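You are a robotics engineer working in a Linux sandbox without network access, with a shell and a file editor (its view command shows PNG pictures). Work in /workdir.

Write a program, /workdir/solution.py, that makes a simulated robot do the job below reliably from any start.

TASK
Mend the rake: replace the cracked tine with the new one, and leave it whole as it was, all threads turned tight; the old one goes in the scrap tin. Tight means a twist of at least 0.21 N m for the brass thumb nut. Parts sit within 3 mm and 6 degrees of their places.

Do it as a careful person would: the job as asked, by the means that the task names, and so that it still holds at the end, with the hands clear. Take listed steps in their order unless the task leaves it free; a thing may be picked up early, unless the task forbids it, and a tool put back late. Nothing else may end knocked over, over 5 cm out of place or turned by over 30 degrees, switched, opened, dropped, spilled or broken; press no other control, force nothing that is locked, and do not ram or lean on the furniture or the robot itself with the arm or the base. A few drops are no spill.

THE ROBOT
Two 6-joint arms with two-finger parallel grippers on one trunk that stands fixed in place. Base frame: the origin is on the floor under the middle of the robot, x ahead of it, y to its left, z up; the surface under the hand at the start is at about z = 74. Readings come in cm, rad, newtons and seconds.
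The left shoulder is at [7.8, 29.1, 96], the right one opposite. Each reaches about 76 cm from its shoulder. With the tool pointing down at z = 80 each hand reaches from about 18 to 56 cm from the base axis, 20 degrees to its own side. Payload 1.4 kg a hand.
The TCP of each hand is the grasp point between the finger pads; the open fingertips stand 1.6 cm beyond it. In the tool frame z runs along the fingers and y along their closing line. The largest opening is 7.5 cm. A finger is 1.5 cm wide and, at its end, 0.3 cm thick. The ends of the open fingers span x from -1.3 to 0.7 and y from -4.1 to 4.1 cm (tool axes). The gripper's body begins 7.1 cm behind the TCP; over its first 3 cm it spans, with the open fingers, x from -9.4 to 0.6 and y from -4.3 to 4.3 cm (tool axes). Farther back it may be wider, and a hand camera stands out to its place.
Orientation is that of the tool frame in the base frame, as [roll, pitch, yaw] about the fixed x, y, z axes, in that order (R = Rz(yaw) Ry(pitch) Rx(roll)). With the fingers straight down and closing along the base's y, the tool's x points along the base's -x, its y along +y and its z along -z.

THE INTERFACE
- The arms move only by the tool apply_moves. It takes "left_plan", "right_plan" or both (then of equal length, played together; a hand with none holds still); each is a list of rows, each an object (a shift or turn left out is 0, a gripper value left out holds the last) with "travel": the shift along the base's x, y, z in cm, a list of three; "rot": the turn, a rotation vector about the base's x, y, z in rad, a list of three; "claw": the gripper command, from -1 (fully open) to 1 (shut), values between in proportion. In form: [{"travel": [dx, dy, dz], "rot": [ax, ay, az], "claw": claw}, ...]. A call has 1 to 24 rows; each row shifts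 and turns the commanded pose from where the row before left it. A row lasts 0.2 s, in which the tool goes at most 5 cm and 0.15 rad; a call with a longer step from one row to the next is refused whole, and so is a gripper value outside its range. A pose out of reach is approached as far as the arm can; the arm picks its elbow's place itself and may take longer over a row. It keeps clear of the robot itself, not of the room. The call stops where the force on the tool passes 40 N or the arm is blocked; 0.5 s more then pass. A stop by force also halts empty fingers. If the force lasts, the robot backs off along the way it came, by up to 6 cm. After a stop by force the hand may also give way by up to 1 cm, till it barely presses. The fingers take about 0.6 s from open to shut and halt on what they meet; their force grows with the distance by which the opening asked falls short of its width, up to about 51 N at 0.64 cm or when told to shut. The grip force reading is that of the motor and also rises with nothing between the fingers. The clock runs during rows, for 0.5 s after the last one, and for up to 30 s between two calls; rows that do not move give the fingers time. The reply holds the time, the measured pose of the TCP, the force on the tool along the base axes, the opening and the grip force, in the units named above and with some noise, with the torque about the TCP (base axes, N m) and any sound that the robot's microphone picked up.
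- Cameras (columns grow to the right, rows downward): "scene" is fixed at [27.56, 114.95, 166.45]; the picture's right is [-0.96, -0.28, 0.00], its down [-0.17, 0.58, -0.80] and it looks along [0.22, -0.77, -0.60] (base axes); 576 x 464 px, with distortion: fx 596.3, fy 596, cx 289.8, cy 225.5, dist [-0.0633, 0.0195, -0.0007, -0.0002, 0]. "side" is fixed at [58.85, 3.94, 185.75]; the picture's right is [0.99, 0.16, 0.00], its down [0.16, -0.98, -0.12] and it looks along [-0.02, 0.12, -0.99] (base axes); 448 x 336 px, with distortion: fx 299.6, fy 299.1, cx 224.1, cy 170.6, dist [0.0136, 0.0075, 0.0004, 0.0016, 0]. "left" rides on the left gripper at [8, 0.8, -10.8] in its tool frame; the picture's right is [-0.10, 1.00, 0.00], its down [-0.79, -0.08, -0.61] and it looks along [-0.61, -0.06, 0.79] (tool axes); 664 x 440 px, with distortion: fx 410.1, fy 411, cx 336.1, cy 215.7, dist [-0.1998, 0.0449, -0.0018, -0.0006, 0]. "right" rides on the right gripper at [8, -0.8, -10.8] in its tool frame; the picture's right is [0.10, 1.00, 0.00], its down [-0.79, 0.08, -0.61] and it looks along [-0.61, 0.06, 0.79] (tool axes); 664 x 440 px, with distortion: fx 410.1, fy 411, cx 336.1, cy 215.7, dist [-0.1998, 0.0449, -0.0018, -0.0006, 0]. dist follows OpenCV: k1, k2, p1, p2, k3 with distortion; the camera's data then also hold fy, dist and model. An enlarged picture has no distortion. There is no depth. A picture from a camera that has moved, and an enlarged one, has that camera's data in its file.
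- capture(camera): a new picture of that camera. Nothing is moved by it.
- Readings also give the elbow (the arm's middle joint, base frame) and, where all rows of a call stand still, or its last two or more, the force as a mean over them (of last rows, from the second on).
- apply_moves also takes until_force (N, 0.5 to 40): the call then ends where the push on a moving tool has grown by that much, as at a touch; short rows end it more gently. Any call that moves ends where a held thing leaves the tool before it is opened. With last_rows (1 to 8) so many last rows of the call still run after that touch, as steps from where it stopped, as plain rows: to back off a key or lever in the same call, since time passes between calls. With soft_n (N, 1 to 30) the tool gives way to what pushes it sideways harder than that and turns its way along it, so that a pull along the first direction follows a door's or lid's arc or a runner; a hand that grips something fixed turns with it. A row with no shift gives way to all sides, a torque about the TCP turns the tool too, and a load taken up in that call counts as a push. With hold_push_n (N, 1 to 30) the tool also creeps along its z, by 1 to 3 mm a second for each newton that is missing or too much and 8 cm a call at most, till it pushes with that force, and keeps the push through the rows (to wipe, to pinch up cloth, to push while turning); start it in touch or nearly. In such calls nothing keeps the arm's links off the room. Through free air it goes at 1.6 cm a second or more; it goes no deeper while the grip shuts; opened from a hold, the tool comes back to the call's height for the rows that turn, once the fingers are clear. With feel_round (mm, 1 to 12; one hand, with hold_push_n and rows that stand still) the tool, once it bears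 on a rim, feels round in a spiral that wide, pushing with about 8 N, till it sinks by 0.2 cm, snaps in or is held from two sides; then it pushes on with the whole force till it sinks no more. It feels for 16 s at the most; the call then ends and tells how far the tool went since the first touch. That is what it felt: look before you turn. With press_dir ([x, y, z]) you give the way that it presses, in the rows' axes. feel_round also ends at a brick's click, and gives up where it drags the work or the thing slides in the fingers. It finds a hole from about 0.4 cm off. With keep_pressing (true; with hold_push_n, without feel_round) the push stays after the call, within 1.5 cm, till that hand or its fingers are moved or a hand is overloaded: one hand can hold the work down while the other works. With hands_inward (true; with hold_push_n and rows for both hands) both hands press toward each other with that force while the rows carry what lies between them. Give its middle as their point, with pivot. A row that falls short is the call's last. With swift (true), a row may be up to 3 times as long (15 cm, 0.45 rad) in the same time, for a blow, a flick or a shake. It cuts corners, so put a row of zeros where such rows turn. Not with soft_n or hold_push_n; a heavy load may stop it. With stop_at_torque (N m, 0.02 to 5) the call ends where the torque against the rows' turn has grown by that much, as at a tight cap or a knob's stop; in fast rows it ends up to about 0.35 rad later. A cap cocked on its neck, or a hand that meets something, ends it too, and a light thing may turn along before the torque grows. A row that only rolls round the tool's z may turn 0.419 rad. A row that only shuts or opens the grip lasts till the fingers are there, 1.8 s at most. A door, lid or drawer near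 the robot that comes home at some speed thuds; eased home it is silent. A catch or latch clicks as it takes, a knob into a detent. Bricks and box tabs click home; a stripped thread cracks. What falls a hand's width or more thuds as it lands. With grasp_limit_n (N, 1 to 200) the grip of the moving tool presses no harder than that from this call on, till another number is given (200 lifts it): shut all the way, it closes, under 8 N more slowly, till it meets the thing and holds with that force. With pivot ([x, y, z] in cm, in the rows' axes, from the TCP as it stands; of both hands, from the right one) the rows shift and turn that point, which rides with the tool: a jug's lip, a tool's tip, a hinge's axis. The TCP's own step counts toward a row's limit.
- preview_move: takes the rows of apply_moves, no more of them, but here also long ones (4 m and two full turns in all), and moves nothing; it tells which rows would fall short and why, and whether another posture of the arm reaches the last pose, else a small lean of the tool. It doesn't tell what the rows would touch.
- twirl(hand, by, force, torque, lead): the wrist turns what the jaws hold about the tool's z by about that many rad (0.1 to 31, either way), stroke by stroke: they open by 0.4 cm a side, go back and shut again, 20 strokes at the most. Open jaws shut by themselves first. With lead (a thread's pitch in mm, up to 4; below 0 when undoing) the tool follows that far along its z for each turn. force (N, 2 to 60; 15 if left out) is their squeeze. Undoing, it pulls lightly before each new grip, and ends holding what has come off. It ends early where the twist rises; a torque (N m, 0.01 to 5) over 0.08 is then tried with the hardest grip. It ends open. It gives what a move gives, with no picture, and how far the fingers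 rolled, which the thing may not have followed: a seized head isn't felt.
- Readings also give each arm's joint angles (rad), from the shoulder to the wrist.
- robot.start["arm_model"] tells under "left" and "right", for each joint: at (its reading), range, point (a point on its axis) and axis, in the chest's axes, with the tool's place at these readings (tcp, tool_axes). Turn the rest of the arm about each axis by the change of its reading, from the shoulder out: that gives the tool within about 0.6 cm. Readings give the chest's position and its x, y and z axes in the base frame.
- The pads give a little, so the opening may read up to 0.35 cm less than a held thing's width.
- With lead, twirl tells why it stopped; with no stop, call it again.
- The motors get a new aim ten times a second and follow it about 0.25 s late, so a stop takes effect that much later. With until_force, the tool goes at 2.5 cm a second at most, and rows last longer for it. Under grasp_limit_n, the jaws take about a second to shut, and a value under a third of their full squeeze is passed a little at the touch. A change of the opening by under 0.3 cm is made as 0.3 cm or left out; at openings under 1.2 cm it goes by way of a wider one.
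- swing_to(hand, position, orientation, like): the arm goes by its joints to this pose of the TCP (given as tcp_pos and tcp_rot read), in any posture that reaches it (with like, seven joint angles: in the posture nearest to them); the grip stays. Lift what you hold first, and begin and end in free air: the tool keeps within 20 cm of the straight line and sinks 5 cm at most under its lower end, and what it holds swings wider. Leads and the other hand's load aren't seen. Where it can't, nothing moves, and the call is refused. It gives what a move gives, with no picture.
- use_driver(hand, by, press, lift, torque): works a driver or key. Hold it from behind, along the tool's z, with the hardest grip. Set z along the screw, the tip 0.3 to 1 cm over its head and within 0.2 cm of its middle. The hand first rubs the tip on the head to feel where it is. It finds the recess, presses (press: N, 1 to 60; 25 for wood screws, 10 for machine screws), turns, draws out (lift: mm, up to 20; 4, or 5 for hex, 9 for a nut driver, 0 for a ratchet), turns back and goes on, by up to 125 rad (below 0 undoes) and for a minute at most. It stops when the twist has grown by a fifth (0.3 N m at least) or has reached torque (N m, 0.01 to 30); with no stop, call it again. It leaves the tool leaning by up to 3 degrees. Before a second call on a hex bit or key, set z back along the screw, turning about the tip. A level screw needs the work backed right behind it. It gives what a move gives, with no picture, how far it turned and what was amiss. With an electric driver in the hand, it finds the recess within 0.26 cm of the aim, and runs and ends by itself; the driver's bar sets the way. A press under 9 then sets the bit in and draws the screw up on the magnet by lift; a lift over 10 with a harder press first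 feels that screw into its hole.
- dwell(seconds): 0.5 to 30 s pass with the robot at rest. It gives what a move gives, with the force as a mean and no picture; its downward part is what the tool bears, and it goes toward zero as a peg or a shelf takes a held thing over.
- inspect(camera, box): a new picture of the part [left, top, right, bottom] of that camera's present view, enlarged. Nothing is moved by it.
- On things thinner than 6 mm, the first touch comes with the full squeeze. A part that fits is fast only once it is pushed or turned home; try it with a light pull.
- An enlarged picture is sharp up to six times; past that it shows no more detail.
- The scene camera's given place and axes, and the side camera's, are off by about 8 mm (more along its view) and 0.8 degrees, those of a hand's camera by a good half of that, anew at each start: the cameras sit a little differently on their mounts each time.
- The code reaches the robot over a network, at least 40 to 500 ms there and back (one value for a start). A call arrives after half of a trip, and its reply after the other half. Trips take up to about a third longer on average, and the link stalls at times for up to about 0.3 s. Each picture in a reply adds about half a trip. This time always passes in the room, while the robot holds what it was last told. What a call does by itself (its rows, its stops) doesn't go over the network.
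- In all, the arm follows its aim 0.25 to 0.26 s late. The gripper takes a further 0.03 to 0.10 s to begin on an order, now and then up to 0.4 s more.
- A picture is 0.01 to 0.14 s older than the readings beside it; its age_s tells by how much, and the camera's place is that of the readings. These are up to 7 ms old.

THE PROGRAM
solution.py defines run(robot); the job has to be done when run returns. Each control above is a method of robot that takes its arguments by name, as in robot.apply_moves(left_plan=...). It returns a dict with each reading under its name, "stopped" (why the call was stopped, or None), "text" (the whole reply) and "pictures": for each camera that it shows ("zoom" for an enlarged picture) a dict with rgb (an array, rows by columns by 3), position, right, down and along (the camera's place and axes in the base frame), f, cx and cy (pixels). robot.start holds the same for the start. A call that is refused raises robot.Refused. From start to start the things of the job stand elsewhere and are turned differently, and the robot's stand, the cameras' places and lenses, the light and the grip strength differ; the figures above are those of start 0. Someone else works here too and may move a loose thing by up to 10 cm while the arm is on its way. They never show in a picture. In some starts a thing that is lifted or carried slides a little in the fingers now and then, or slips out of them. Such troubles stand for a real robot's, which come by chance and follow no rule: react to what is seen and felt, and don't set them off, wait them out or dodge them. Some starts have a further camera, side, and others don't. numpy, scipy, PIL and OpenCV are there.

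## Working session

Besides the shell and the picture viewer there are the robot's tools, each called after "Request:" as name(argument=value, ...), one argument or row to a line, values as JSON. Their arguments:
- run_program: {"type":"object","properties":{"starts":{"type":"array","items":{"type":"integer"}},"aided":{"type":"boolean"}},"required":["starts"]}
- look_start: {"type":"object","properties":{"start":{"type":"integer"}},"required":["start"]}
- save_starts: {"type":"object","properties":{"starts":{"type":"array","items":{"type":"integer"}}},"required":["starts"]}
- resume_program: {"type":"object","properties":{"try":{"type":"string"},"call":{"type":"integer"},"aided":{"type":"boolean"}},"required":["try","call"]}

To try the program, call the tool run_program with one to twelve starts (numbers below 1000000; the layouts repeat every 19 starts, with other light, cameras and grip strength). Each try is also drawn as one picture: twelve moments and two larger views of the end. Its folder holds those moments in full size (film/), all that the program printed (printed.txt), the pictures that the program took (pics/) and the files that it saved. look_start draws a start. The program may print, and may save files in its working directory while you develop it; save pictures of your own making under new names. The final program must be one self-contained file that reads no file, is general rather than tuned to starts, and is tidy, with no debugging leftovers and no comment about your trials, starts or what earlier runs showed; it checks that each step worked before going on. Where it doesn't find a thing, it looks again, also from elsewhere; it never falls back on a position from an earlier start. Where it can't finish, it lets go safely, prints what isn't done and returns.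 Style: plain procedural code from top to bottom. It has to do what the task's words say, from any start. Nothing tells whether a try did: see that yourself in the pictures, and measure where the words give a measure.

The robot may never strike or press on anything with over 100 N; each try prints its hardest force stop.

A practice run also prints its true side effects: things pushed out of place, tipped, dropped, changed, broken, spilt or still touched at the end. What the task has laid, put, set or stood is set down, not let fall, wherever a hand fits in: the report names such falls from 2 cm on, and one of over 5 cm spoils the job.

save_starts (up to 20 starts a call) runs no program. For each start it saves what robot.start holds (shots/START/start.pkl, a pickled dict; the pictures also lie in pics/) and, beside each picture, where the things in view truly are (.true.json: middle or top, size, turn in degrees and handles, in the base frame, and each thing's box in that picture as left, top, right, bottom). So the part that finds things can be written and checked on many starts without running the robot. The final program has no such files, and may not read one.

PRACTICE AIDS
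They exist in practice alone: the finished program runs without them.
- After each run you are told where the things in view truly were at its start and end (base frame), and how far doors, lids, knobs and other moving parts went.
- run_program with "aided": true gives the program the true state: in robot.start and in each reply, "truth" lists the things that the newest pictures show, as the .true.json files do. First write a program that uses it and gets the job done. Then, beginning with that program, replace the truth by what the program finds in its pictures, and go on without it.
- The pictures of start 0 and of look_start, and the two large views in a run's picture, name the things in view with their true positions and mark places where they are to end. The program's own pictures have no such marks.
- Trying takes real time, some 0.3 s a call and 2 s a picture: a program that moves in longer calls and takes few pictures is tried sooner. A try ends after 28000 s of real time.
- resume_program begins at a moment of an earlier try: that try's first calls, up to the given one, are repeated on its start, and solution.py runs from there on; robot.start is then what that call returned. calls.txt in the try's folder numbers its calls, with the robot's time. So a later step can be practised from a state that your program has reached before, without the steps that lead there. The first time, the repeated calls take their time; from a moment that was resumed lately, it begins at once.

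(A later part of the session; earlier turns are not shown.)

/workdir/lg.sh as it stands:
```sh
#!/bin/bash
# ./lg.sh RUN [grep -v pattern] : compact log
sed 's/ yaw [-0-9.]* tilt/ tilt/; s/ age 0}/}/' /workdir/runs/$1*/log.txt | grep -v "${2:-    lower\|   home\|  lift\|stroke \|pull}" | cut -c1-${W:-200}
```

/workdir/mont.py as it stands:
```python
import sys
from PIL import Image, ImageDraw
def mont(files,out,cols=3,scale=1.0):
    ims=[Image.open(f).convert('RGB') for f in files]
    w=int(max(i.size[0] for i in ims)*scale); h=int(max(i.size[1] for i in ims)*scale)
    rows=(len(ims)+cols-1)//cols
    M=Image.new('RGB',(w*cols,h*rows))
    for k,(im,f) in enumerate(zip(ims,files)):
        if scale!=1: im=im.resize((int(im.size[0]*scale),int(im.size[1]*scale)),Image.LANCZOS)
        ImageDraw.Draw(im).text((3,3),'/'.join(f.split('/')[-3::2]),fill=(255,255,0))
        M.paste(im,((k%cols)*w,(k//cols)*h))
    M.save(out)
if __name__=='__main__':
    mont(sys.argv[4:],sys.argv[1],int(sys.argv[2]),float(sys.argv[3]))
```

```bash
cd /workdir && ls -l --time-style=full-iso runs/025_start*/film.png runs/025_start*/state0.pkl | awk '{print $6,$7,$9}'; W=200 ./lg.sh 025_start2 "    lower\|   home\|stroke \|pull" | sed -n '/keeper bar off/,$p' | head -60
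```

```text
1970-01-01 00:00:00.000000000 runs/025_start11/film.png
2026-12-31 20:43:11.438251142 runs/025_start11/state0.pkl
1970-01-01 00:00:00.000000000 runs/025_start13/film.png
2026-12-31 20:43:28.573447390 runs/025_start13/state0.pkl
1970-01-01 00:00:00.000000000 runs/025_start16/film.png
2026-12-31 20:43:27.314251812 runs/025_start16/state0.pkl
1970-01-01 00:00:00.000000000 runs/025_start2/film.png
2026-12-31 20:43:11.422251142 runs/025_start2/state0.pkl
1970-01-01 00:00:00.000000000 runs/025_start5/film.png
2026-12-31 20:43:31.066251970 runs/025_start5/state0.pkl
1970-01-01 00:00:00.000000000 runs/025_start7/film.png
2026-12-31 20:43:11.426251142 runs/025_start7/state0.pkl
1970-01-01 00:00:00.000000000 runs/025_start8/film.png
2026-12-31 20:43:11.443339278 runs/025_start8/state0.pkl
1970-01-01 00:00:00.000000000 runs/025_start9/film.png
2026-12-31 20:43:30.890251963 runs/025_start9/state0.pkl
===== take the keeper bar off
KEEP at call 258 cpu 10
      [49 locate] share 0.94 n 62 x [0.06 -0.38 -0.19] [-0.42 0.24 -0.54]
free spot [34.60 15.85 74.00] 0.16
take keeper bar left ([49.40 6.16 79.17] yaw -91.17 lean 25.00)
      [51 locate] share 0.86 n 99 x [0.22 0.21 0.41] [0.15 -0.56 1.16]
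      [52 look_again] share 0.88 n 47 x [-0.07 -0.15 0.06] [0.09 -0.05 -0.37]
reached c267 t558 [49.40 5.95 79.22] lead [-0.23 -0.00 -0.45] F (-0.50 -0.80 1.00) Tz 0.01 w 4.80 0N keeper bar [-0.06 0.06 0.01] {true [49.5, 4.9, 77.9] tilt 0 err [-0.06 -0.05 0.06] tilt 0 age 1}
  lift c269 t560 [49.33 6.02 79.38] lead [-0.16 -0.07 0.39] F (0.80 -1.20 -1.70) Tz 0.05 w 3.16 44N [0.00 0.00 7.30] [0.00 -0.00 -0.00] {true [49.5, 4.9, 77.9] tilt 0 err [-0.08 0.08 0.24] tilt 0 age 
  lift c270 t562 [49.27 6.00 79.78] lead [-0.07 -0.15 0.99] F (0.90 -0.90 -2.30) Tz 0.03 w 3.16 44N [0.04 -0.12 7.12] [-0.24 -0.14 -0.09] {true [49.5, 4.9, 77.9] tilt 0 err [-0.15 0.06 0.63] tilt 1 ag
  lift c271 t563 [49.26 6.01 80.84] lead [0.02 -0.24 0.93] F (1.20 -1.10 -4.10) Tz 0.05 w 3.16 44N [0.10 -0.10 6.72] [-0.49 -0.43 -0.10] {true [49.5, 4.9, 77.9] tilt 0 err [-0.15 0.07 1.69] tilt 0 age
   call 272 apply_moves stopped in row 4 (left hand): the held thing left the tool; the commanded pose is now the measured one ()
TROUBLE the keeper bar slipped out of the fingers
KEEP at call 272 cpu 11
      [53 locate] share 0.52 n 120 x [-0.12 -0.21 0.01] [0.15 0.91 -0.54]
      [54 locate] share 0.52 n 120 x [-0.12 -0.22 0.02] [0.18 0.93 -0.53]
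      [55 recognise] share 0.14 n 11 x [0.64 0.09 0.14] [-0.63 0.34 -2.12]
      [56 recognise] share 0.14 n 11 x [0.50 -0.11 -0.06] [1.00 0.91 1.08]
      [57 recognise] share 0.15 n 12 x [0.15 0.01 -0.10] [-1.05 1.12 10.01]
      [58 recognise] share 0.22 n 16 x [1.07 -0.17 0.07] [1.27 -0.05 -2.28]
      [59 locate] share 0.57 n 126 x [0.00 -0.18 -0.19] [0.70 0.42 0.05]
      [60 locate] share 0.57 n 126 x [0.01 -0.21 -0.22] [0.80 0.40 0.09]
      [61 locate] share 0.54 n 124 x [-0.12 0.05 -0.04] [1.05 1.06 -0.48]
      [62 locate] share 0.54 n 124 x [-0.11 0.04 -0.03] [1.08 1.10 -0.47]
      [63 recognise] share 0.20 n 15 x [1.63 -0.40 -0.15] [0.80 0.01 -1.53]
      [64 recognise] share 0.16 n 6 x [0.63 0.09 -0.11] [1.18 0.73 -2.22]
      [65 recognise] share 0.30 n 7 x [0.25 1.26 -0.35] [1.68 -0.08 2.41]
      [66 recognise] share 0.13 n 8 x [0.20 -0.12 -0.09] [0.06 -0.25 -0.63]
      [67 locate] share 0.55 n 61 x [-0.40 0.59 -0.03] [2.90 1.25 -0.40]
      [68 locate] share 0.55 n 61 x [-0.66 0.69 0.23] [3.00 1.20 -0.13]
      [69 locate] share 0.41 n 10 x [0.15 0.07 0.04] [-0.24 -0.89 1.59]
      [70 locate] share 0.49 n 15 x [-0.33 0.41 -0.24] [3.98 2.11 -0.73]
      [71 locate] share 0.53 n 120 x [-0.12 -0.00 -0.08] [0.74 0.92 -0.48]
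      [72 locate] share 0.54 n 121 x [-0.10 -0.02 -0.06] [0.78 0.98 -0.47]
      [73 recognise] share 0.15 n 9 x [0.67 -0.11 0.07] [0.45 -0.08 2.91]
      [74 recognise] share 0.15 n 9 x [0.59 0.10 0.09] [0.12 0.27 -2.05]
      [75 recognise] share 0.11 n 3 x [-0.44 -0.45 -0.02] [-0.42 0.04 4.18]
      [76 recognise] share 0.21 n 22 x [1.66 0.03 0.47] [0.30 0.95 0.88]
      [77 locate] share 0.62 n 74 x [-0.31 0.46 -0.22] [3.74 1.51 -0.77]
      [78 locate] share 0.00 n 0 x [0.00 0.00 0.00] [0.00 0.00 0.00]
      [79 locate] share 0.00 n 0 x [0.00 0.00 0.00] [0.00 0.00 0.00]
      [80 locate] share 0.55 n 112 x [0.35 -0.35 -0.09] [-0.51 0.29 0.08]
      [81 locate] share 0.54 n 111 x [0.40 -0.36 -0.13] [-0.41 0.36 0.15]
      [82 locate] share 0.57 n 120 x [0.11 -0.13 0.20] [-2.44 -0.41 0.49]
      [83 locate] share 0.57 n 120 x [0.12 -0.13 0.19] [-2.46 -0.40 0.48]
      [84 recognise] share 0.29 n 11 x [0.37 -0.10 0.02] [-0.17 0.36 3.99]
      [85 recognise] share 0.24 n 8 x [0.25 -0.02 -0.01] [-0.41 0.38 0.17]
      [86 recognise] share 0.24 n 9 x [0.50 -0.07 -0.01] [1.40 0.59 -4.85]
      [87 recognise] share 0.22 n 7 x [-0.40 0.40 0.25] [-0.59 -1.32 0.41]
      [88 recognise] share 0.16 n 15 x [-0.02 0.14 -0.02] [-0.21 0.17 1.07]
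      [89 recognise] share 0.17 n 15 x [-0.04 -0.31 0.02] [0.30 0.11 -3.32]
      [90 recognise] share 0.17 n 16 x [0.00 -0.31 -0.04] [-0.05 0.07 6.33]
      [91 recognise] share 0.17 n 15 x [-0.11 0.19 0.09] [-0.24 0.12 -8.91]
      [92 locate] share 0.47 n 63 x [0.54 -0.47 0.04] [-1.23 0.37 0.08]
      [93 locate] share 0.48 n 64 x [0.64 -0.45 0.03] [-1.26 0.63 0.19]
TROUBLE the keeper bar is nowhere to be seen
KEEP at call 369 cpu 19
      [94 locate] share 0.54 n 124 x [0.18 -0.67 0.26] [-3.53 -0.42 0.18]
      [95 locate] share 0.54 n 124 x [0.21 -0.67 0.27] [-3.53 -0.32 0.20]
      [96 recognise] share 0.11 n 10 x [0.59 0.27 0.03] [-0.61 0.86 -2.82]
```

```bash
cd /workdir && W=210 ./lg.sh 025_start8 "   home\|stroke \|pull\|  lift" | sed -n '/keeper bar back/,$p' | head -90
```

```text
===== put the keeper bar back
KEEP at call 380 cpu 15
take keeper bar left ([33.39 16.11 75.46] yaw -90.00 lean 25.09)
      [71 locate] share 0.94 n 78 x [-0.28 -0.27 -0.29] [0.04 -0.53 0.03]
      [72 look_again] share 0.99 n 151 x [0.21 0.24 0.30] [-0.13 0.17 -0.29]
reached c388 t795 [33.63 16.30 75.85] lead [-0.11 -0.03 -0.10] F (-1.70 0.50 3.00) Tz 0.01 w 4.77 0N keeper bar [-0.03 0.05 -0.09] {true [33.9, 15.4, 74.4] tilt 0 err [0.02 -0.05 0.09] tilt 0 age 2}
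      [73 locate] share 0.60 n 95 x [-0.12 0.19 0.03] [-0.18 -0.78 0.01]
      [74 look_at_load] share 0.99 n 177 x [-0.10 0.02 -0.01] [-0.04 -0.04 0.22]
hover c396 t807 [44.16 6.17 86.57] lead [0.23 -0.24 0.35] F (-2.40 2.20 -1.90) Tz -0.04 w 3.16 52N (True True) {true [44.0, 5.2, 85.0] tilt 0 err [0.25 -0.11 0.17] tilt 1}
      [75 locate] share 0.00 n 0 x [0.00 0.00 0.00] [0.00 0.00 0.00]
      [76 locate] share 0.00 n 0 x [0.00 0.00 0.00] [0.00 0.00 0.00]
      [77 look_at_load] share 0.98 n 176 x [-0.05 -0.02 0.03] [0.03 -0.09 -0.02]
hover c401 t812 [49.43 6.00 86.80] lead [0.36 -0.24 0.50] F (-7.50 3.10 -2.70) Tz 0.08 w 3.16 52N (False True) {true [49.2, 4.8, 85.3] tilt 2 err [0.32 0.03 0.13] tilt 1}
    lower c406 t819 [49.44 6.20 86.01] lead [0.28 -0.27 0.27] F (-0.80 0.30 -0.60) Tz 0.00 w 3.16 52N 0.90 0.56 0 [-0.02 -0.03 -6.74]
    lower c407 t821 [49.49 6.19 85.73] lead [0.22 -0.28 0.30] F (0.60 -0.50 -1.10) Tz -0.02 w 3.16 52N 0.25 0.28 0 [-0.07 -0.02 -6.46]
    lower c408 t822 [49.49 6.16 85.59] lead [0.17 -0.26 0.19] F (0.70 0.00 0.30) Tz 0.01 w 3.16 52N 0.25 0.14 0.11 [-0.07 0.01 -6.32]
    lower c409 t823 [49.42 6.18 85.28] lead [0.19 -0.27 0.25] F (0.30 -0.70 0.60) Tz -0.01 w 3.16 52N 0.25 0.31 0 [0.00 -0.01 -6.01]
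    lower c410 t825 [49.34 6.21 85.09] lead [0.27 -0.31 0.19] F (-0.50 0.60 -1.00) Tz -0.02 w 3.16 52N 0.25 0.19 0 [0.09 -0.04 -5.82]
    lower c411 t826 [49.48 6.12 84.55] lead [0.19 -0.25 0.48] F (1.60 -0.30 -0.60) Tz -0.04 w 3.16 52N 0.25 0.54 0 [-0.05 0.05 -5.28]
    lower c412 t827 [49.38 6.19 84.27] lead [0.25 -0.28 0.51] F (0.90 -0.40 -1.30) Tz -0.03 w 3.16 52N 0.25 0.28 0 [0.05 -0.02 -5.00]
    lower c413 t828 [49.43 6.16 84.26] lead [0.23 -0.27 0.27] F (-0.30 -0.10 -0.70) Tz -0.02 w 3.16 52N 0.25 0.01 0.24 [-0.01 0.01 -4.99]
    lower c414 t830 [49.50 6.13 83.55] lead [0.16 -0.24 0.08] F (0.60 -0.50 -1.10) Tz 0.00 w 3.16 52N 0.90 0.71 0 [-0.09 0.05 -4.28]
    lower c415 t831 [49.45 6.15 83.20] lead [0.15 -0.23 0.18] F (-0.40 0.40 -0.50) Tz 0.04 w 3.16 53N 0.25 0.35 0 [-0.03 0.02 -3.93]
    lower c416 t832 [49.32 6.20 82.92] lead [0.26 -0.27 0.21] F (-0.80 0.90 0.00) Tz 0.00 w 3.16 53N 0.25 0.28 0 [0.11 -0.03 -3.65]
    lower c417 t834 [49.36 6.20 82.63] lead [0.30 -0.29 0.25] F (-1.90 0.30 -0.60) Tz 0.02 w 3.16 52N 0.25 0.29 0 [0.07 -0.04 -3.36]
    lower c418 t835 [49.44 6.13 82.47] lead [0.27 -0.25 0.16] F (-1.40 0.30 -0.90) Tz 0.05 w 3.16 52N 0.25 0.16 0 [-0.01 0.04 -3.20]
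    lower c419 t836 [49.53 6.17 82.14] lead [0.17 -0.26 0.24] F (1.40 -0.50 -1.30) Tz 0.02 w 3.16 52N 0.25 0.33 0 [-0.11 0.00 -2.87]
    lower c420 t838 [49.47 6.11 82.01] lead [0.15 -0.20 0.12] F (-0.20 0.20 -1.10) Tz -0.02 w 3.16 52N 0.25 0.13 0.12 [-0.05 0.06 -2.74]
    lower c421 t839 [49.46 6.14 81.82] lead [0.12 -0.19 0.06] F (0.70 0.70 -0.80) Tz 0.01 w 3.16 52N 0.25 0.19 0 [-0.05 0.03 -2.55]
    lower c422 t840 [49.45 6.17 81.56] lead [0.10 -0.20 0.07] F (-1.90 0.50 -1.00) Tz 0.01 w 3.16 52N 0.25 0.26 0 [-0.03 0.00 -2.29]
    lower c423 t842 [49.44 6.16 81.56] lead [0.09 -0.19 -0.18] F (0.30 -0.80 1.00) Tz -0.03 w 3.16 52N 0.25 0.00 0.25 [-0.02 0.01 -2.29]
    lower c424 t843 [49.45 6.15 81.52] lead [0.08 -0.18 -0.90] F (1.90 -0.60 4.70) Tz -0.07 w 3.16 52N 0.76 0.04 0.97 [-0.03 0.02 -2.25]
sunk c424 t843 [49.45 6.15 81.52] lead [0.08 -0.18 -0.90] F (1.90 -0.60 4.70) Tz -0.07 w 3.16 52N (0 0) 2.25 [-0.03 0.02 -2.25] {true [49.2, 4.8, 85.3] tilt 2 err [0.33 0.18 -5.15] tilt 0 age 23}
      [78 locate] share 0.85 n 75 x [-0.16 0.27 0.45] [0.31 -3.09 -0.03]
      [79 look_at_load] share 1.00 n 68 x [0.04 0.06 -0.00] [0.20 -0.18 -0.02]
hover c429 t847 [49.44 5.94 82.02] lead [0.29 -0.31 1.07] F (0.30 -0.40 -2.70) Tz 0.01 w 3.16 52N (True True) {true [49.1, 5.2, 80.8] tilt 1 err [0.36 -0.37 -0.14] tilt 3}
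    lower c433 t854 [49.46 6.17 81.86] lead [0.29 -0.10 0.25] F (0.90 0.10 -1.60) Tz -0.01 w 3.16 52N 0.90 0.37 -0.27 [-0.08 0.11 -2.59]
    lower c434 t855 [49.51 6.18 81.27] lead [0.18 -0.04 -0.02] F (-1.60 -0.90 0.00) Tz 0.00 w 3.16 52N 0.86 0.59 0 [-0.14 0.11 -2.01]
    lower c435 t856 [49.52 6.18 80.99] lead [0.07 0.03 0.01] F (-1.20 0.50 -0.80) Tz 0.01 w 3.16 52N 0.25 0.28 0 [-0.15 0.10 -1.72]
    lower c436 t858 [49.53 6.20 80.98] lead [-0.04 0.08 -0.23] F (-1.80 0.70 0.30) Tz 0.03 w 3.16 52N 0.25 0.01 0.24 [-0.16 0.08 -1.71]
    lower c437 t859 [49.54 6.21 80.96] lead [-0.05 0.07 -0.78] F (0.50 -0.80 4.30) Tz -0.03 w 3.16 53N 0.57 0.02 0.79 [-0.17 0.07 -1.69]
sunk c437 t859 [49.54 6.21 80.96] lead [-0.05 0.07 -0.78] F (0.50 -0.80 4.30) Tz -0.03 w 3.16 53N (-0.15 0) 1.69 [-0.16 -0.08 -1.69] {true [49.1, 5.2, 80.8] tilt 1 err [0.56 -0.12 -1.21] tilt 1 age 8}
      [80 locate] share 0.79 n 71 x [-0.10 0.64 -0.14] [0.22 -2.39 -0.05]
      [81 look_at_load] share 0.98 n 64 x [-0.00 0.03 0.01] [0.17 -0.01 -0.06]
hover c442 t864 [49.38 5.66 82.09] lead [0.37 -0.03 0.91] F (0.50 -0.80 -1.80) Tz 0.02 w 3.16 52N (True True) {true [49.0, 5.5, 80.9] tilt 3 err [0.41 -0.92 -0.17] tilt 3}
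    lower c450 t875 [49.36 5.83 81.14] lead [-0.17 0.58 -0.28] F (-0.10 -0.70 1.20) Tz -0.04 w 3.16 52N 0.78 0.47 0 [0.04 0.10 -1.87]
    lower c451 t876 [49.37 5.83 81.12] lead [-0.15 0.57 -0.51] F (-0.80 -0.90 1.00) Tz 0.01 w 3.16 52N 0.25 0.02 0.23 [0.03 0.10 -1.85]
    lower c452 t878 [49.39 5.78 81.00] lead [-0.17 0.55 -1.01] F (-1.50 0.40 2.20) Tz -0.07 w 3.16 52N 0.62 0.12 0.73 [0.00 0.15 -1.73]
sunk c452 t878 [49.39 5.78 81.00] lead [-0.17 0.55 -1.01] F (-1.50 0.40 2.20) Tz -0.07 w 3.16 52N (0.15 0) 1.73 [-0.00 0.30 -1.73] {true [49.0, 5.5, 80.9] tilt 3 err [0.50 -0.80 -1.27] tilt 0 age 10}
      [82 locate] share 0.73 n 70 x [-0.11 0.43 -0.01] [-0.25 -1.90 -0.20]
      [83 look_at_load] share 1.00 n 62 x [-0.01 -0.01 -0.01] [-0.61 0.10 0.03]
hover c457 t882 [49.38 5.46 81.92] lead [0.04 0.37 0.69] F (1.80 -1.00 -1.60) Tz -0.01 w 3.16 52N (True True) {true [48.9, 5.6, 80.8] tilt 6 err [0.51 -1.22 -0.25] tilt 2}
    lower c468 t898 [49.54 5.56 80.98] lead [-0.02 0.89 -0.47] F (-0.10 -1.50 0.30) Tz -0.04 w 3.16 52N 0.74 0.51 0 [-0.15 0.53 -1.71]
    lower c469 t899 [49.50 5.55 80.92] lead [-0.09 0.88 -0.66] F (-1.00 -1.00 1.20) Tz 0.00 w 3.16 52N 0.25 0.06 0.19 [-0.11 0.54 -1.65]
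    lower c470 t900 [49.50 5.55 80.91] lead [-0.16 0.88 -0.90] F (1.60 -1.50 3.30) Tz -0.04 w 3.16 52N 0.25 0.01 0.43 [-0.11 0.54 -1.64]
    lower c471 t902 [49.45 5.47 80.90] lead [-0.11 0.58 -1.44] F (-0.50 0.70 4.40) Tz -0.08 w 3.16 52N 0.55 0.01 0.97 [-0.06 0.62 -1.63]
sunk c471 t902 [49.45 5.47 80.90] lead [-0.11 0.58 -1.44] F (-0.50 0.70 4.40) Tz -0.08 w 3.16 52N (0 0) 1.63 [-0.06 0.62 -1.63] {true [48.9, 5.6, 80.8] tilt 6 err [0.65 -1.22 -1.27] tilt 1 age 14}
      [84 locate] share 0.66 n 62 x [-0.10 0.30 0.09] [-0.22 -2.02 -0.04]
      [85 look_at_load] share 0.97 n 51 x [0.03 0.01 -0.00] [-0.04 0.06 0.12]
hover c476 t906 [49.33 5.25 81.56] lead [0.25 0.38 0.53] F (0.10 -0.50 -2.30) Tz -0.05 w 3.16 52N (True True) {true [48.7, 5.7, 80.6] tilt 7 err [0.68 -1.51 -0.42] tilt 3}
    lower c487 t922 [49.44 5.37 81.27] lead [0.53 1.01 0.10] F (1.80 -1.70 -1.00) Tz -0.02 w 3.16 52N 0.75 0.27 -0.32 [0.07 0.71 -1.99]
    lower c488 t923 [49.57 5.34 81.14] lead [0.42 1.03 -0.43] F (-0.80 -1.30 1.00) Tz -0.04 w 3.16 52N 0.66 0.13 0.22 [-0.07 0.75 -1.86]
    lower c489 t924 [49.60 5.22 80.74] lead [0.39 0.62 -0.65] F (-3.40 1.00 2.20) Tz -0.10 w 3.16 52N 0.62 0.40 0 [-0.10 0.87 -1.46]
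    lower c490 t926 [49.63 5.25 80.75] lead [0.29 1.08 -0.91] F (-1.90 -1.40 2.40) Tz 0.04 w 3.16 52N 0.25 -0.01 0.26 [-0.13 0.84 -1.47]
    lower c491 t927 [49.66 5.19 80.76] lead [0.26 0.56 -1.41] F (-2.10 0.60 6.00) Tz -0.11 w 3.16 52N 0.49 -0.01 0.76 [-0.14 0.88 -1.48]
sunk c491 t927 [49.66 5.19 80.76] lead [0.26 0.56 -1.41] F (-2.10 0.60 6.00) Tz -0.11 w 3.16 52N (0 0.15) 1.48 [-0.29 0.88 -1.48] {true [48.7, 5.7, 80.6] tilt 7 err [1.08 -1.58 -1.22] tilt 0 age 15}
      [86 locate] share 0.61 n 59 x [0.09 0.14 -0.01] [0.24 0.30 0.38]
      [87 look_at_load] share 0.97 n 56 x [-0.02 0.04 0.00] [-0.48 -0.09 -0.13]
hover c497 t933 [49.33 5.13 81.76] lead [0.68 0.33 0.99] F (-0.10 -0.50 -2.20) Tz -0.01 w 3.16 52N (True True) {true [48.8, 5.7, 80.8] tilt 9 err [0.61 -1.58 -0.42] tilt 0}
    lower c508 t949 [49.26 5.28 81.22] lead [-0.50 1.05 -1.03] F (1.30 -0.80 0.80) Tz -0.02 w 3.16 52N 0.68 0.10 -0.22 [-0.02 0.77 -1.95]
    lower c509 t950 [49.36 5.21 80.87] lead [-0.61 1.11 -1.33] F (1.00 -0.90 2.50) Tz -0.01 w 3.16 52N 0.65 0.35 0.08 [-0.13 0.85 -1.60]
    lower c510 t951 [49.36 5.20 80.85] lead [-0.59 1.10 -1.56] F (0.20 -1.50 4.40) Tz -0.02 w 3.16 52N 0.25 0.02 0.31 [-0.13 0.86 -1.58]
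    lower c511 t953 [49.41 5.07 80.68] lead [-0.55 0.63 -1.92] F (-4.00 0.60 5.60) Tz -0.04 w 3.16 52N 0.53 0.17 0.67 [-0.18 0.97 -1.41]
sunk c511 t953 [49.41 5.07 80.68] lead [-0.55 0.63 -1.92] F (-4.00 0.60 5.60) Tz -0.04 w 3.16 52N (0 -0.15) 1.41 [-0.03 0.98 -1.41] {true [48.8, 5.7, 80.8] tilt 9 err [0.72 -1.67 -1.49] tilt 1 age 14}
      [88 locate] share 0.65 n 61 x [-0.16 0.03 -0.00] [-0.17 -0.83 -0.53]
      [89 look_at_load] share 0.95 n 62 x [-0.00 -0.06 0.04] [0.52 -0.09 0.06]
hover c518 t960 [49.40 5.15 81.66] lead [0.14 0.35 0.74] F (2.40 -1.90 -2.50) Tz -0.01 w 3.16 52N (True True) {true [48.8, 5.7, 80.8] tilt 10 err [0.67 -1.63 -0.48] tilt 1}
TROUBLE the hand did not get to its place
KEEP at call 528 cpu 18
      [90 locate] share 0.24 n 32 x [-0.55 0.01 -0.14] [-0.41 0.73 -0.42]
      [91 locate] share 0.58 n 61 x [-1.16 -0.67 -1.68] [-9.20 0.88 -0.56]
      [92 look_at_load] share 0.96 n 170 x [-0.00 -0.07 -0.05] [-0.28 0.10 0.17]
hover c532 t979 [44.00 6.37 86.63] lead [0.41 -0.34 0.47] F (-6.20 4.10 -1.30) Tz 0.00 w 3.16 52N (False True) {true [43.6, 7.3, 85.9] tilt 10 err [0.46 -2.01 -0.66] tilt 1}
TROUBLE the hand's camera does not make out the rake and the keeper bar
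KEEP at call 533 cpu 18
      [93 locate] share 0.23 n 28 x [-0.49 -0.21 -0.01] [-0.85 0.25 -0.38]
      [94 locate] share 0.38 n 39 x [-1.18 -1.33 -0.40] [-0.44 2.04 0.06]
      [95 look_at_load] share 0.95 n 167 x [-0.04 -0.05 -0.06] [0.01 0.05 -0.13]
hover c537 t984 [44.13 6.37 87.18] lead [0.28 -0.28 0.26] F (6.60 -2.00 -1.20) Tz -0.02 w 3.16 52N (False True) {true [43.6, 7.2, 86.4] tilt 10 err [0.56 -1.94 -0.67] tilt 1}
TROUBLE the hand's camera does not make out the rake and the keeper bar
```

```bash
cd /workdir && R=runs/025_start8; python3 mont.py v/a.jpg 3 0.8 $R/n073_*.jpg $R/n075_*.jpg $R/n078_*.jpg $R/n080_*.jpg $R/n084_*.jpg $R/n090_*.jpg; R=runs/025_start2; python3 mont.py v/b.jpg 3 0.8 $R/n051_*.jpg $R/n053_*.jpg $R/n055_*.jpg
```

```text
(no output)
```

View /workdir/v/a.jpg

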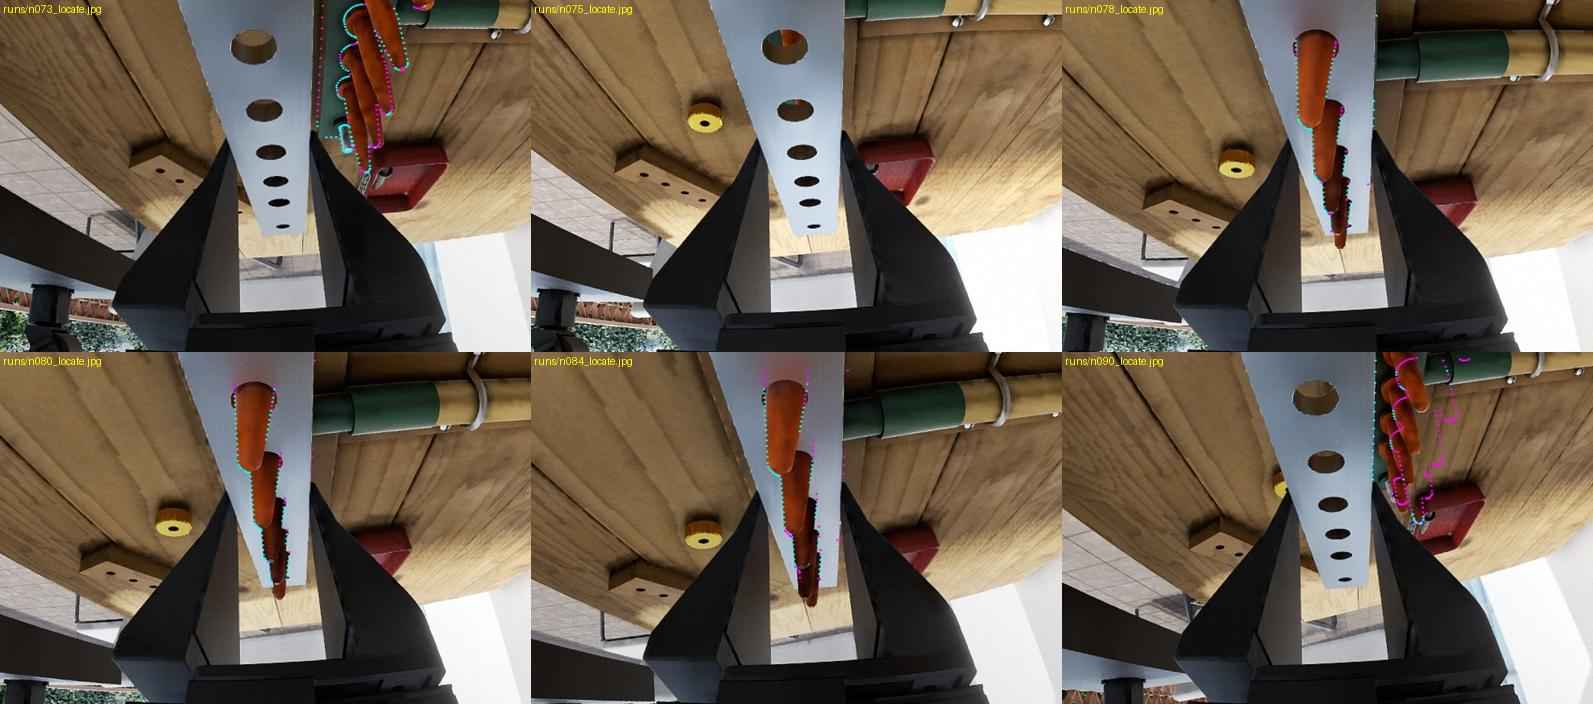

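View /workdir/runs/025_start8/film.png

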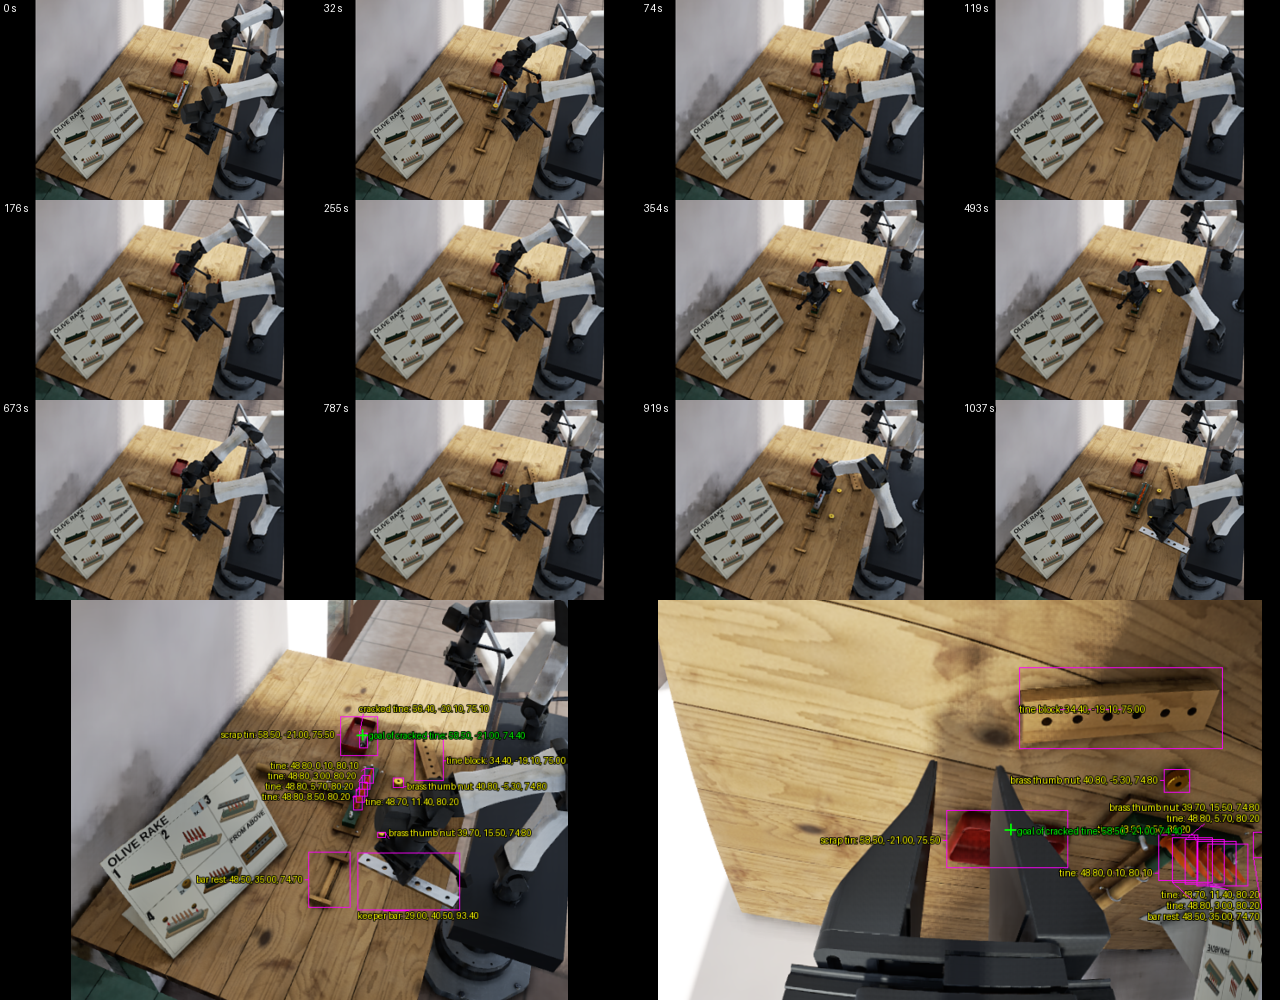

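```bash
cd /workdir && for s in 2 5 7 8 9 11 13 16; do ls -l --time-style=full-iso runs/025_start$s/log.txt | awk '{print $7,$9}'; done; for s in 5 9; do echo "## $s"; W=190 ./lg.sh 025_start$s | sed -n '/screw the left/,$p' | grep -v "locate\|KEEP" | head -24 | cut -c1-100; done;  echo "## 13"; W=190 ./lg.sh 025_start13 | sed -n '/screw the right/,$p' | grep -v "locate\|KEEP" | head -40 | cut -c1-190
```

```text
21:09:04.058316629 runs/025_start2/log.txt
21:07:42.482313189 runs/025_start5/log.txt
21:12:22.422035935 runs/025_start7/log.txt
21:05:54.667844791 runs/025_start8/log.txt
21:00:18.818294476 runs/025_start9/log.txt
21:12:37.539982538 runs/025_start11/log.txt
21:10:20.566319856 runs/025_start13/log.txt
21:15:48.039315533 runs/025_start16/log.txt
## 5
===== screw the left nut tight
strokes left 20 -112 7
take left nut left ([40.60 14.27 76.36] yaw 69.97 lean 19.54)
      [84 look_again] share 0.10 n 17 x [0.08 1.30 0.79] [0.25 0.00 -0.02]
TROUBLE the left nut is not where it was
      [86 recognise] share 0.54 n 105 x [-0.45 -0.19 0.31] [-3.15 11.38 -1.75]
      [87 recognise] share 0.43 n 79 x [-0.44 -0.17 0.31] [0.46 9.87 4.32]
      [88 recognise] share 0.50 n 98 x [-0.54 -0.21 0.43] [-4.78 9.94 -11.17]
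      [89 recognise] share 0.40 n 72 x [-0.23 -0.10 0.04] [0.29 4.27 1.85]
      [91 recognise] share 0.49 n 93 x [-0.08 -0.03 0.05] [-0.64 -2.90 16.96]
      [92 recognise] share 0.40 n 71 x [1.07 -0.12 -1.35] [-0.66 -0.18 0.25]
      [93 recognise] share 0.43 n 82 x [-0.24 -0.04 0.27] [0.75 -2.23 10.29]
      [94 recognise] share 0.43 n 79 x [0.23 -0.14 -0.36] [0.24 -3.77 -16.90]
TROUBLE the left nut is nowhere to be seen
      [96 recognise] share 0.39 n 65 x [1.30 0.32 -1.63] [1.87 -2.47 -3.81]
      [97 recognise] share 0.43 n 78 x [-0.25 -0.14 0.21] [-0.80 0.73 15.11]
      [98 recognise] share 0.40 n 70 x [0.74 0.06 -1.07] [1.36 -0.17 -13.90]
      [99 recognise] share 0.45 n 79 x [-0.07 -0.05 -0.05] [0.85 -0.07 11.84]
      [101 recognise] share 0.47 n 90 x [-0.08 -0.02 0.03] [-0.24 -2.35 14.91]
      [102 recognise] share 0.46 n 88 x [0.30 -0.10 -0.38] [-1.06 0.98 -0.69]
      [103 recognise] share 0.37 n 71 x [0.32 -0.15 -0.50] [0.32 -2.38 -13.90]
      [104 recognise] share 0.45 n 88 x [-0.29 -0.03 0.32] [0.55 -1.82 9.67]
TROUBLE the left nut is nowhere to be seen
      [106 recognise] share 0.38 n 64 x [1.22 0.35 -1.60] [1.49 -2.60 -4.02]
## 9
===== screw the left nut tight
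strokes left 20 -112 7
take left nut left ([40.74 4.63 76.10] yaw 65.56 lean 19.95)
      [82 look_again] share 0.00 n 0 x [0.00 0.00 0.00] [0.00 0.00 0.00]
TROUBLE the left nut is not where it was
      [84 recognise] share 0.95 n 138 x [-0.61 -0.37 0.57] [0.58 -0.11 -3.49]
      [85 recognise] share 0.63 n 114 x [-0.20 -0.14 -0.09] [-4.76 9.32 8.68]
      [86 recognise] share 0.63 n 113 x [-0.20 -0.14 -0.09] [-5.42 8.87 -0.55]
      [87 recognise] share 0.64 n 116 x [-0.20 -0.13 -0.10] [-5.99 8.65 -10.11]
strokes left 20 -105 7
TROUBLE no hand reaches it
strokes left 20 -105 7
TROUBLE no hand reaches it
strokes left 20 -105 7
TROUBLE no hand reaches it
strokes left 20 -105 7
TROUBLE no hand reaches it
strokes left 20 -105 7
TROUBLE no hand reaches it
## 13
===== screw the right nut tight
strokes right 20 0 112
take right nut right ([40.89 1.47 76.23] yaw 115.53 lean 20.56)
      [109 look_again] share 0.98 n 216 x [-0.19 -0.97 0.21] [-0.55 0.72 -2.10]
reached c621 t1209 [40.69 0.44 76.51] lead [-0.18 -0.09 -0.11] F (-0.20 -0.20 1.30) Tz 0.01 w 3.89 0N right nut [0.01 0.06 -0.07] {true [40.5, 1.0, 74.8] tilt 0 err [-0.18 -0.49 0.32] tilt 1
   call 627 apply_moves stopped in row 24 (right hand): the held thing left the tool; the commanded pose is now the measured one ()
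TROUBLE the right nut slipped out of the fingers
      [111 recognise] share 0.50 n 93 x [0.02 -0.11 -0.18] [-0.74 1.41 2.70]
      [112 recognise] share 0.52 n 96 x [-0.00 -0.12 -0.14] [-0.23 0.99 12.50]
      [113 recognise] share 0.46 n 86 x [-0.05 -0.13 -0.09] [-2.56 2.58 -4.93]
      [114 recognise] share 0.44 n 75 x [1.44 0.03 -1.84] [-1.12 -2.32 -11.49]
TROUBLE the right nut is nowhere to be seen
      [117 recognise] share 0.52 n 95 x [0.06 -0.07 -0.25] [0.06 0.71 4.36]
      [118 recognise] share 0.45 n 81 x [-0.04 -0.10 -0.11] [-2.57 1.20 -1.53]
      [119 recognise] share 0.50 n 91 x [0.02 -0.07 -0.19] [-0.76 -0.75 13.91]
      [120 recognise] share 0.66 n 128 x [0.24 -0.12 -0.64] [4.44 2.12 14.62]
strokes right 20 0 112
TROUBLE no hand reaches it
strokes right 20 0 112
TROUBLE no hand reaches it
strokes right 20 0 112
TROUBLE no hand reaches it
strokes right 20 0 112
TROUBLE no hand reaches it
```

```bash
cd /workdir && W=230 ./lg.sh 025_start16 | sed -n '/screw the right/,$p' | grep -v "KEEP" | sed -n '8,24p';  W=230 ./lg.sh 025_start7 | sed -n '/keeper bar back/,/screw the left/p' | grep -v "KEEP" | head -30
```

```text
      [122 look_at_load] share 0.93 n 191 x [-0.19 -0.01 0.02] [-0.15 -0.94 0.08]
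hover c628 t1271 [45.51 -4.18 83.19] lead [0.31 0.15 0.40] F (0.10 -0.80 -1.00) Tz 0.05 w 2.90 44N (True True) {true [46.0, -4.9, 81.8] tilt 3 err [-0.02 0.00 0.08] tilt 3}
      [123 locate] share 0.91 n 202 x [0.18 -0.18 0.03] [-0.09 0.14 -0.09]
      [124 look_at_load] share 0.95 n 189 x [-0.02 0.02 -0.00] [-0.07 0.07 -0.06]
hover c635 t1279 [48.80 -4.10 82.74] lead [0.17 -0.02 0.12] F (-4.00 -2.90 -0.90) Tz -0.05 w 2.90 45N (True True) {true [49.3, -4.8, 81.3] tilt 0 err [-0.11 0.07 0.12] tilt 0}
sunk c643 t1290 [49.07 -4.38 81.22] lead [0.21 -0.11 -0.50] F (0.00 0.10 3.20) Tz -0.08 w 2.90 45N (0 0) -0.05 [0.05 0.00 0.05] {true [49.3, -4.8, 81.3] tilt 0 err [0.16 -0.21 -1.40] tilt 0 age 8}
   call 644 apply_moves stopped in row 13 (right hand): the held thing left the tool; the commanded pose is now the measured one ()
TROUBLE stopped in row 13 (right hand): the held thing left the tool; the commanded pose is now the measured one
strokes right 20 0 112
      [125 locate] share 0.73 n 44 x [0.39 0.23 -0.14] [0.86 0.94 0.90]
      [126 look_again] share 0.95 n 197 x [-0.08 0.02 -0.11] [-0.30 -1.34 0.74]
reached c654 t1308 [49.57 -4.85 81.17] lead [-0.02 0.47 -0.04] F (-1.60 -2.10 -1.10) Tz 0.02 w 3.85 0N right nut [-0.07 -0.01 -0.00] {true [49.5, -5.0, 79.9] tilt 0 err [-0.07 0.01 -0.06] tilt 1 age 5}
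      [127 locate] share 0.85 n 58 x [-0.23 0.22 -0.01] [0.31 -0.15 -0.18]
      [128 gauge_nut] share 0.99 n 249 x [0.01 -0.03 0.04] [-0.19 0.10 0.32]
   gauge [-0.04 -0.02 0.74] {true [49.5, -5.0, 79.9] tilt 0 err [0.00 -0.00 -0.01] tilt 0}
      [129 locate] share 0.81 n 53 x [0.05 -0.11 -0.06] [-0.25 -0.22 -0.20]
      [130 gauge_nut] share 0.99 n 250 x [-0.02 -0.07 -0.05] [-0.30 -0.59 -0.47]
===== put the keeper bar back
take keeper bar left ([30.78 16.87 75.39] yaw -89.43 lean 25.88)
      [72 locate] share 0.94 n 71 x [-0.39 -0.41 -0.26] [-0.75 1.11 -0.16]
      [73 look_again] share 0.99 n 169 x [0.37 -0.00 0.10] [0.54 -0.13 0.29]
reached c382 t749 [31.27 16.86 75.76] lead [-0.71 0.17 -1.00] F (1.10 0.10 11.00) Tz -0.03 w 4.76 0N keeper bar [-0.13 -0.01 -0.26] {true [30.8, 15.7, 74.4] tilt 0 err [0.03 -0.18 -0.17] tilt 0 age 13}
   call 389 apply_moves stopped in row 17 (left hand): the held thing left the tool; the commanded pose is now the measured one ()
TROUBLE the keeper bar slipped out of the fingers
      [74 locate] share 0.97 n 189 x [0.23 0.33 0.10] [0.64 -1.10 0.23]
      [75 recognise] share 0.88 n 144 x [-1.83 -1.76 1.98] [-6.72 0.50 -4.01]
      [76 recognise] share 0.88 n 145 x [-1.83 -1.76 1.98] [-6.71 0.19 -8.99]
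      [77 recognise] share 0.82 n 128 x [-1.50 -1.69 1.54] [-5.25 -0.69 -12.84]
      [78 recognise] share 0.64 n 109 x [-1.16 -1.56 1.06] [-4.19 -1.05 2.88]
take keeper bar left ([41.00 12.12 77.57] yaw -89.05 lean 31.67)
      [79 locate] share 0.93 n 170 x [0.02 -0.29 -0.15] [-0.86 0.69 -0.11]
      [80 look_again] share 0.97 n 165 x [-0.59 -0.14 0.66] [-3.00 0.19 -1.82]
reached c404 t789 [40.50 12.07 78.22] lead [-0.04 0.02 -0.19] F (-0.10 -0.80 0.50) Tz 0.00 w 4.80 0N keeper bar [-0.06 -0.02 -0.03] {true [40.2, 10.7, 77.1] tilt 9 err [-0.06 -0.06 -0.07] tilt 10 age 3}
      [81 locate] share 0.85 n 129 x [0.03 0.04 0.08] [0.12 -0.10 0.15]
      [82 look_at_load] share 1.00 n 179 x [0.09 -0.03 -0.25] [-0.09 0.04 -0.13]
hover c412 t799 [44.39 6.37 86.77] lead [0.27 -0.23 0.29] F (-2.20 1.10 -2.10) Tz -0.01 w 3.16 49N (True True) {true [44.3, 5.2, 85.2] tilt 0 err [-0.03 -0.04 0.00] tilt 1}
      [83 locate] share 0.00 n 0 x [0.00 0.00 0.00] [0.00 0.00 0.00]
      [84 locate] share 0.00 n 0 x [0.00 0.00 0.00] [0.00 0.00 0.00]
      [85 look_at_load] share 0.99 n 179 x [0.02 -0.02 0.02] [0.00 -0.01 0.01]
hover c417 t804 [49.37 6.08 86.71] lead [0.52 -0.10 0.35] F (-9.50 3.60 -2.30) Tz 0.05 w 3.16 48N (False True) {true [49.1, 4.9, 85.1] tilt 1 err [0.20 0.03 0.06] tilt 1}
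sunk c446 t838 [49.67 6.11 79.48] lead [0.14 -0.13 -0.38] F (2.10 -1.00 0.60) Tz -0.01 w 3.16 49N (0 0) 0.03 [-0.11 0.05 -0.03] {true [49.1, 4.9, 85.1] tilt 1 err [0.51 0.05 -7.17] tilt 0 age 29}
letting go c447 t839 [49.66 6.09 79.51] lead [0.01 0.02 -0.03] F (3.20 -1.40 1.10) Tz -0.01 w 3.16 49N {true [49.1, 4.9, 85.1] tilt 1 err [0.50 0.03 -7.14] tilt 0 age 30}
      [86 look_again] share 1.00 n 56 x [-0.02 0.09 0.05] [-0.01 -0.14 -0.06]
let go c450 t842 [49.47 6.16 85.88] lead [0.20 -0.05 0.60] F (-1.80 0.10 -2.10) Tz 0.01 w 4.76 0N {true [49.5, 5.0, 77.9] tilt 0 err [0.08 0.01 0.11] tilt 0}
===== screw the left nut tight
```

```bash
cd /workdir && python3 mont.py v/a.jpg 4 0.6 runs/025_start5/n085_*.jpg runs/025_start5/n086_*.jpg runs/025_start9/n083_*.jpg runs/025_start9/n084_*.jpg runs/025_start13/n110_*.jpg runs/025_start13/n111_*.jpg runs/025_start2/n053_*.jpg runs/025_start7/n074_*.jpg; grep -n "look_again\|tin" runs/025_start16/log.txt | head -20 | cut -c1-160
```

```text
1:===== find the rake, the new tine and the tin
19:surveyed ((new tine {true [42.4, -16.8, 78.8] yaw -79.0 tilt 0 err [0.21 -0.02 -0.25] tilt 1 age 0}) (scrap tin {true [59.3, -9.5, 75.5] yaw -106.0 tilt 0 er
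27:      [19 look_again] share 0.95 n 199 x [-0.10 -0.01 0.08] [0.10 0.17 -1.31]
94:letting go c135 t298 [40.80 -4.88 75.61] lead [-0.01 0.05 -0.09] F (0.70 0.50 0.00) Tz 0.01 w 2.90 45N {true [40.6, -5.5, 79.2] yaw -2.0 tilt 1 err [0.03 0.4
95:      [31 look_again] share 0.94 n 198 x [-0.01 0.08 -0.03] [1.05 0.56 -1.35]
104:      [35 look_again] share 0.96 n 198 x [-0.04 0.02 0.05] [0.52 -1.09 -0.20]
166:letting go c249 t567 [39.93 15.65 75.75] lead [-0.05 -0.05 -0.08] F (1.10 -1.30 -2.80) Tz 0.08 w 2.84 45N {true [40.4, 15.2, 78.9] yaw 20.0 tilt 1 err [0.21
167:      [47 look_again] share 1.00 n 217 x [-0.01 -0.02 0.04] [-0.22 -0.36 3.30]
175:      [51 look_again] share 1.00 n 63 x [0.01 0.01 0.02] [0.14 -0.31 0.06]
197:letting go c285 t628 [34.75 16.31 75.70] lead [0.01 -0.01 -0.03] F (0.40 -0.30 -0.40) Tz 0.01 w 3.17 44N {true [34.7, 15.4, 78.2] yaw -90.0 tilt 1 err [0.03
198:      [53 look_again] share 0.93 n 146 x [0.02 0.10 0.09] [0.05 0.08 -0.09]
200:===== put the cracked tine in the tin
202:take cracked tine right ([48.80 2.85 80.81] yaw -0.34 lean 45.00)
204:      [55 look_again] share 0.78 n 87 x [-0.13 -0.00 0.06] [0.14 0.06 0.26]
217:reached c307 t663 [48.74 2.93 80.97] lead [-0.02 -0.09 -0.37] F (0.00 0.90 1.00) Tz -0.05 w 2.39 0N cracked tine [-0.07 -0.09 -0.09] {true [49.5, 2.2, 79.8]
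222:      [56 look_again] share 0.40 n 15 x [-0.68 0.20 -0.04] [-0.02 0.07 1.42]
223:TROUBLE the scrap tin is not where it was
231:      [62 look_again] share 0.25 n 16 x [0.01 0.39 0.35] [0.05 -0.24 -2.64]
232:TROUBLE the scrap tin is not where it was
245:      [73 look_again] share 0.72 n 25 x [0.12 0.27 0.02] [-0.60 -0.45 0.23]
```

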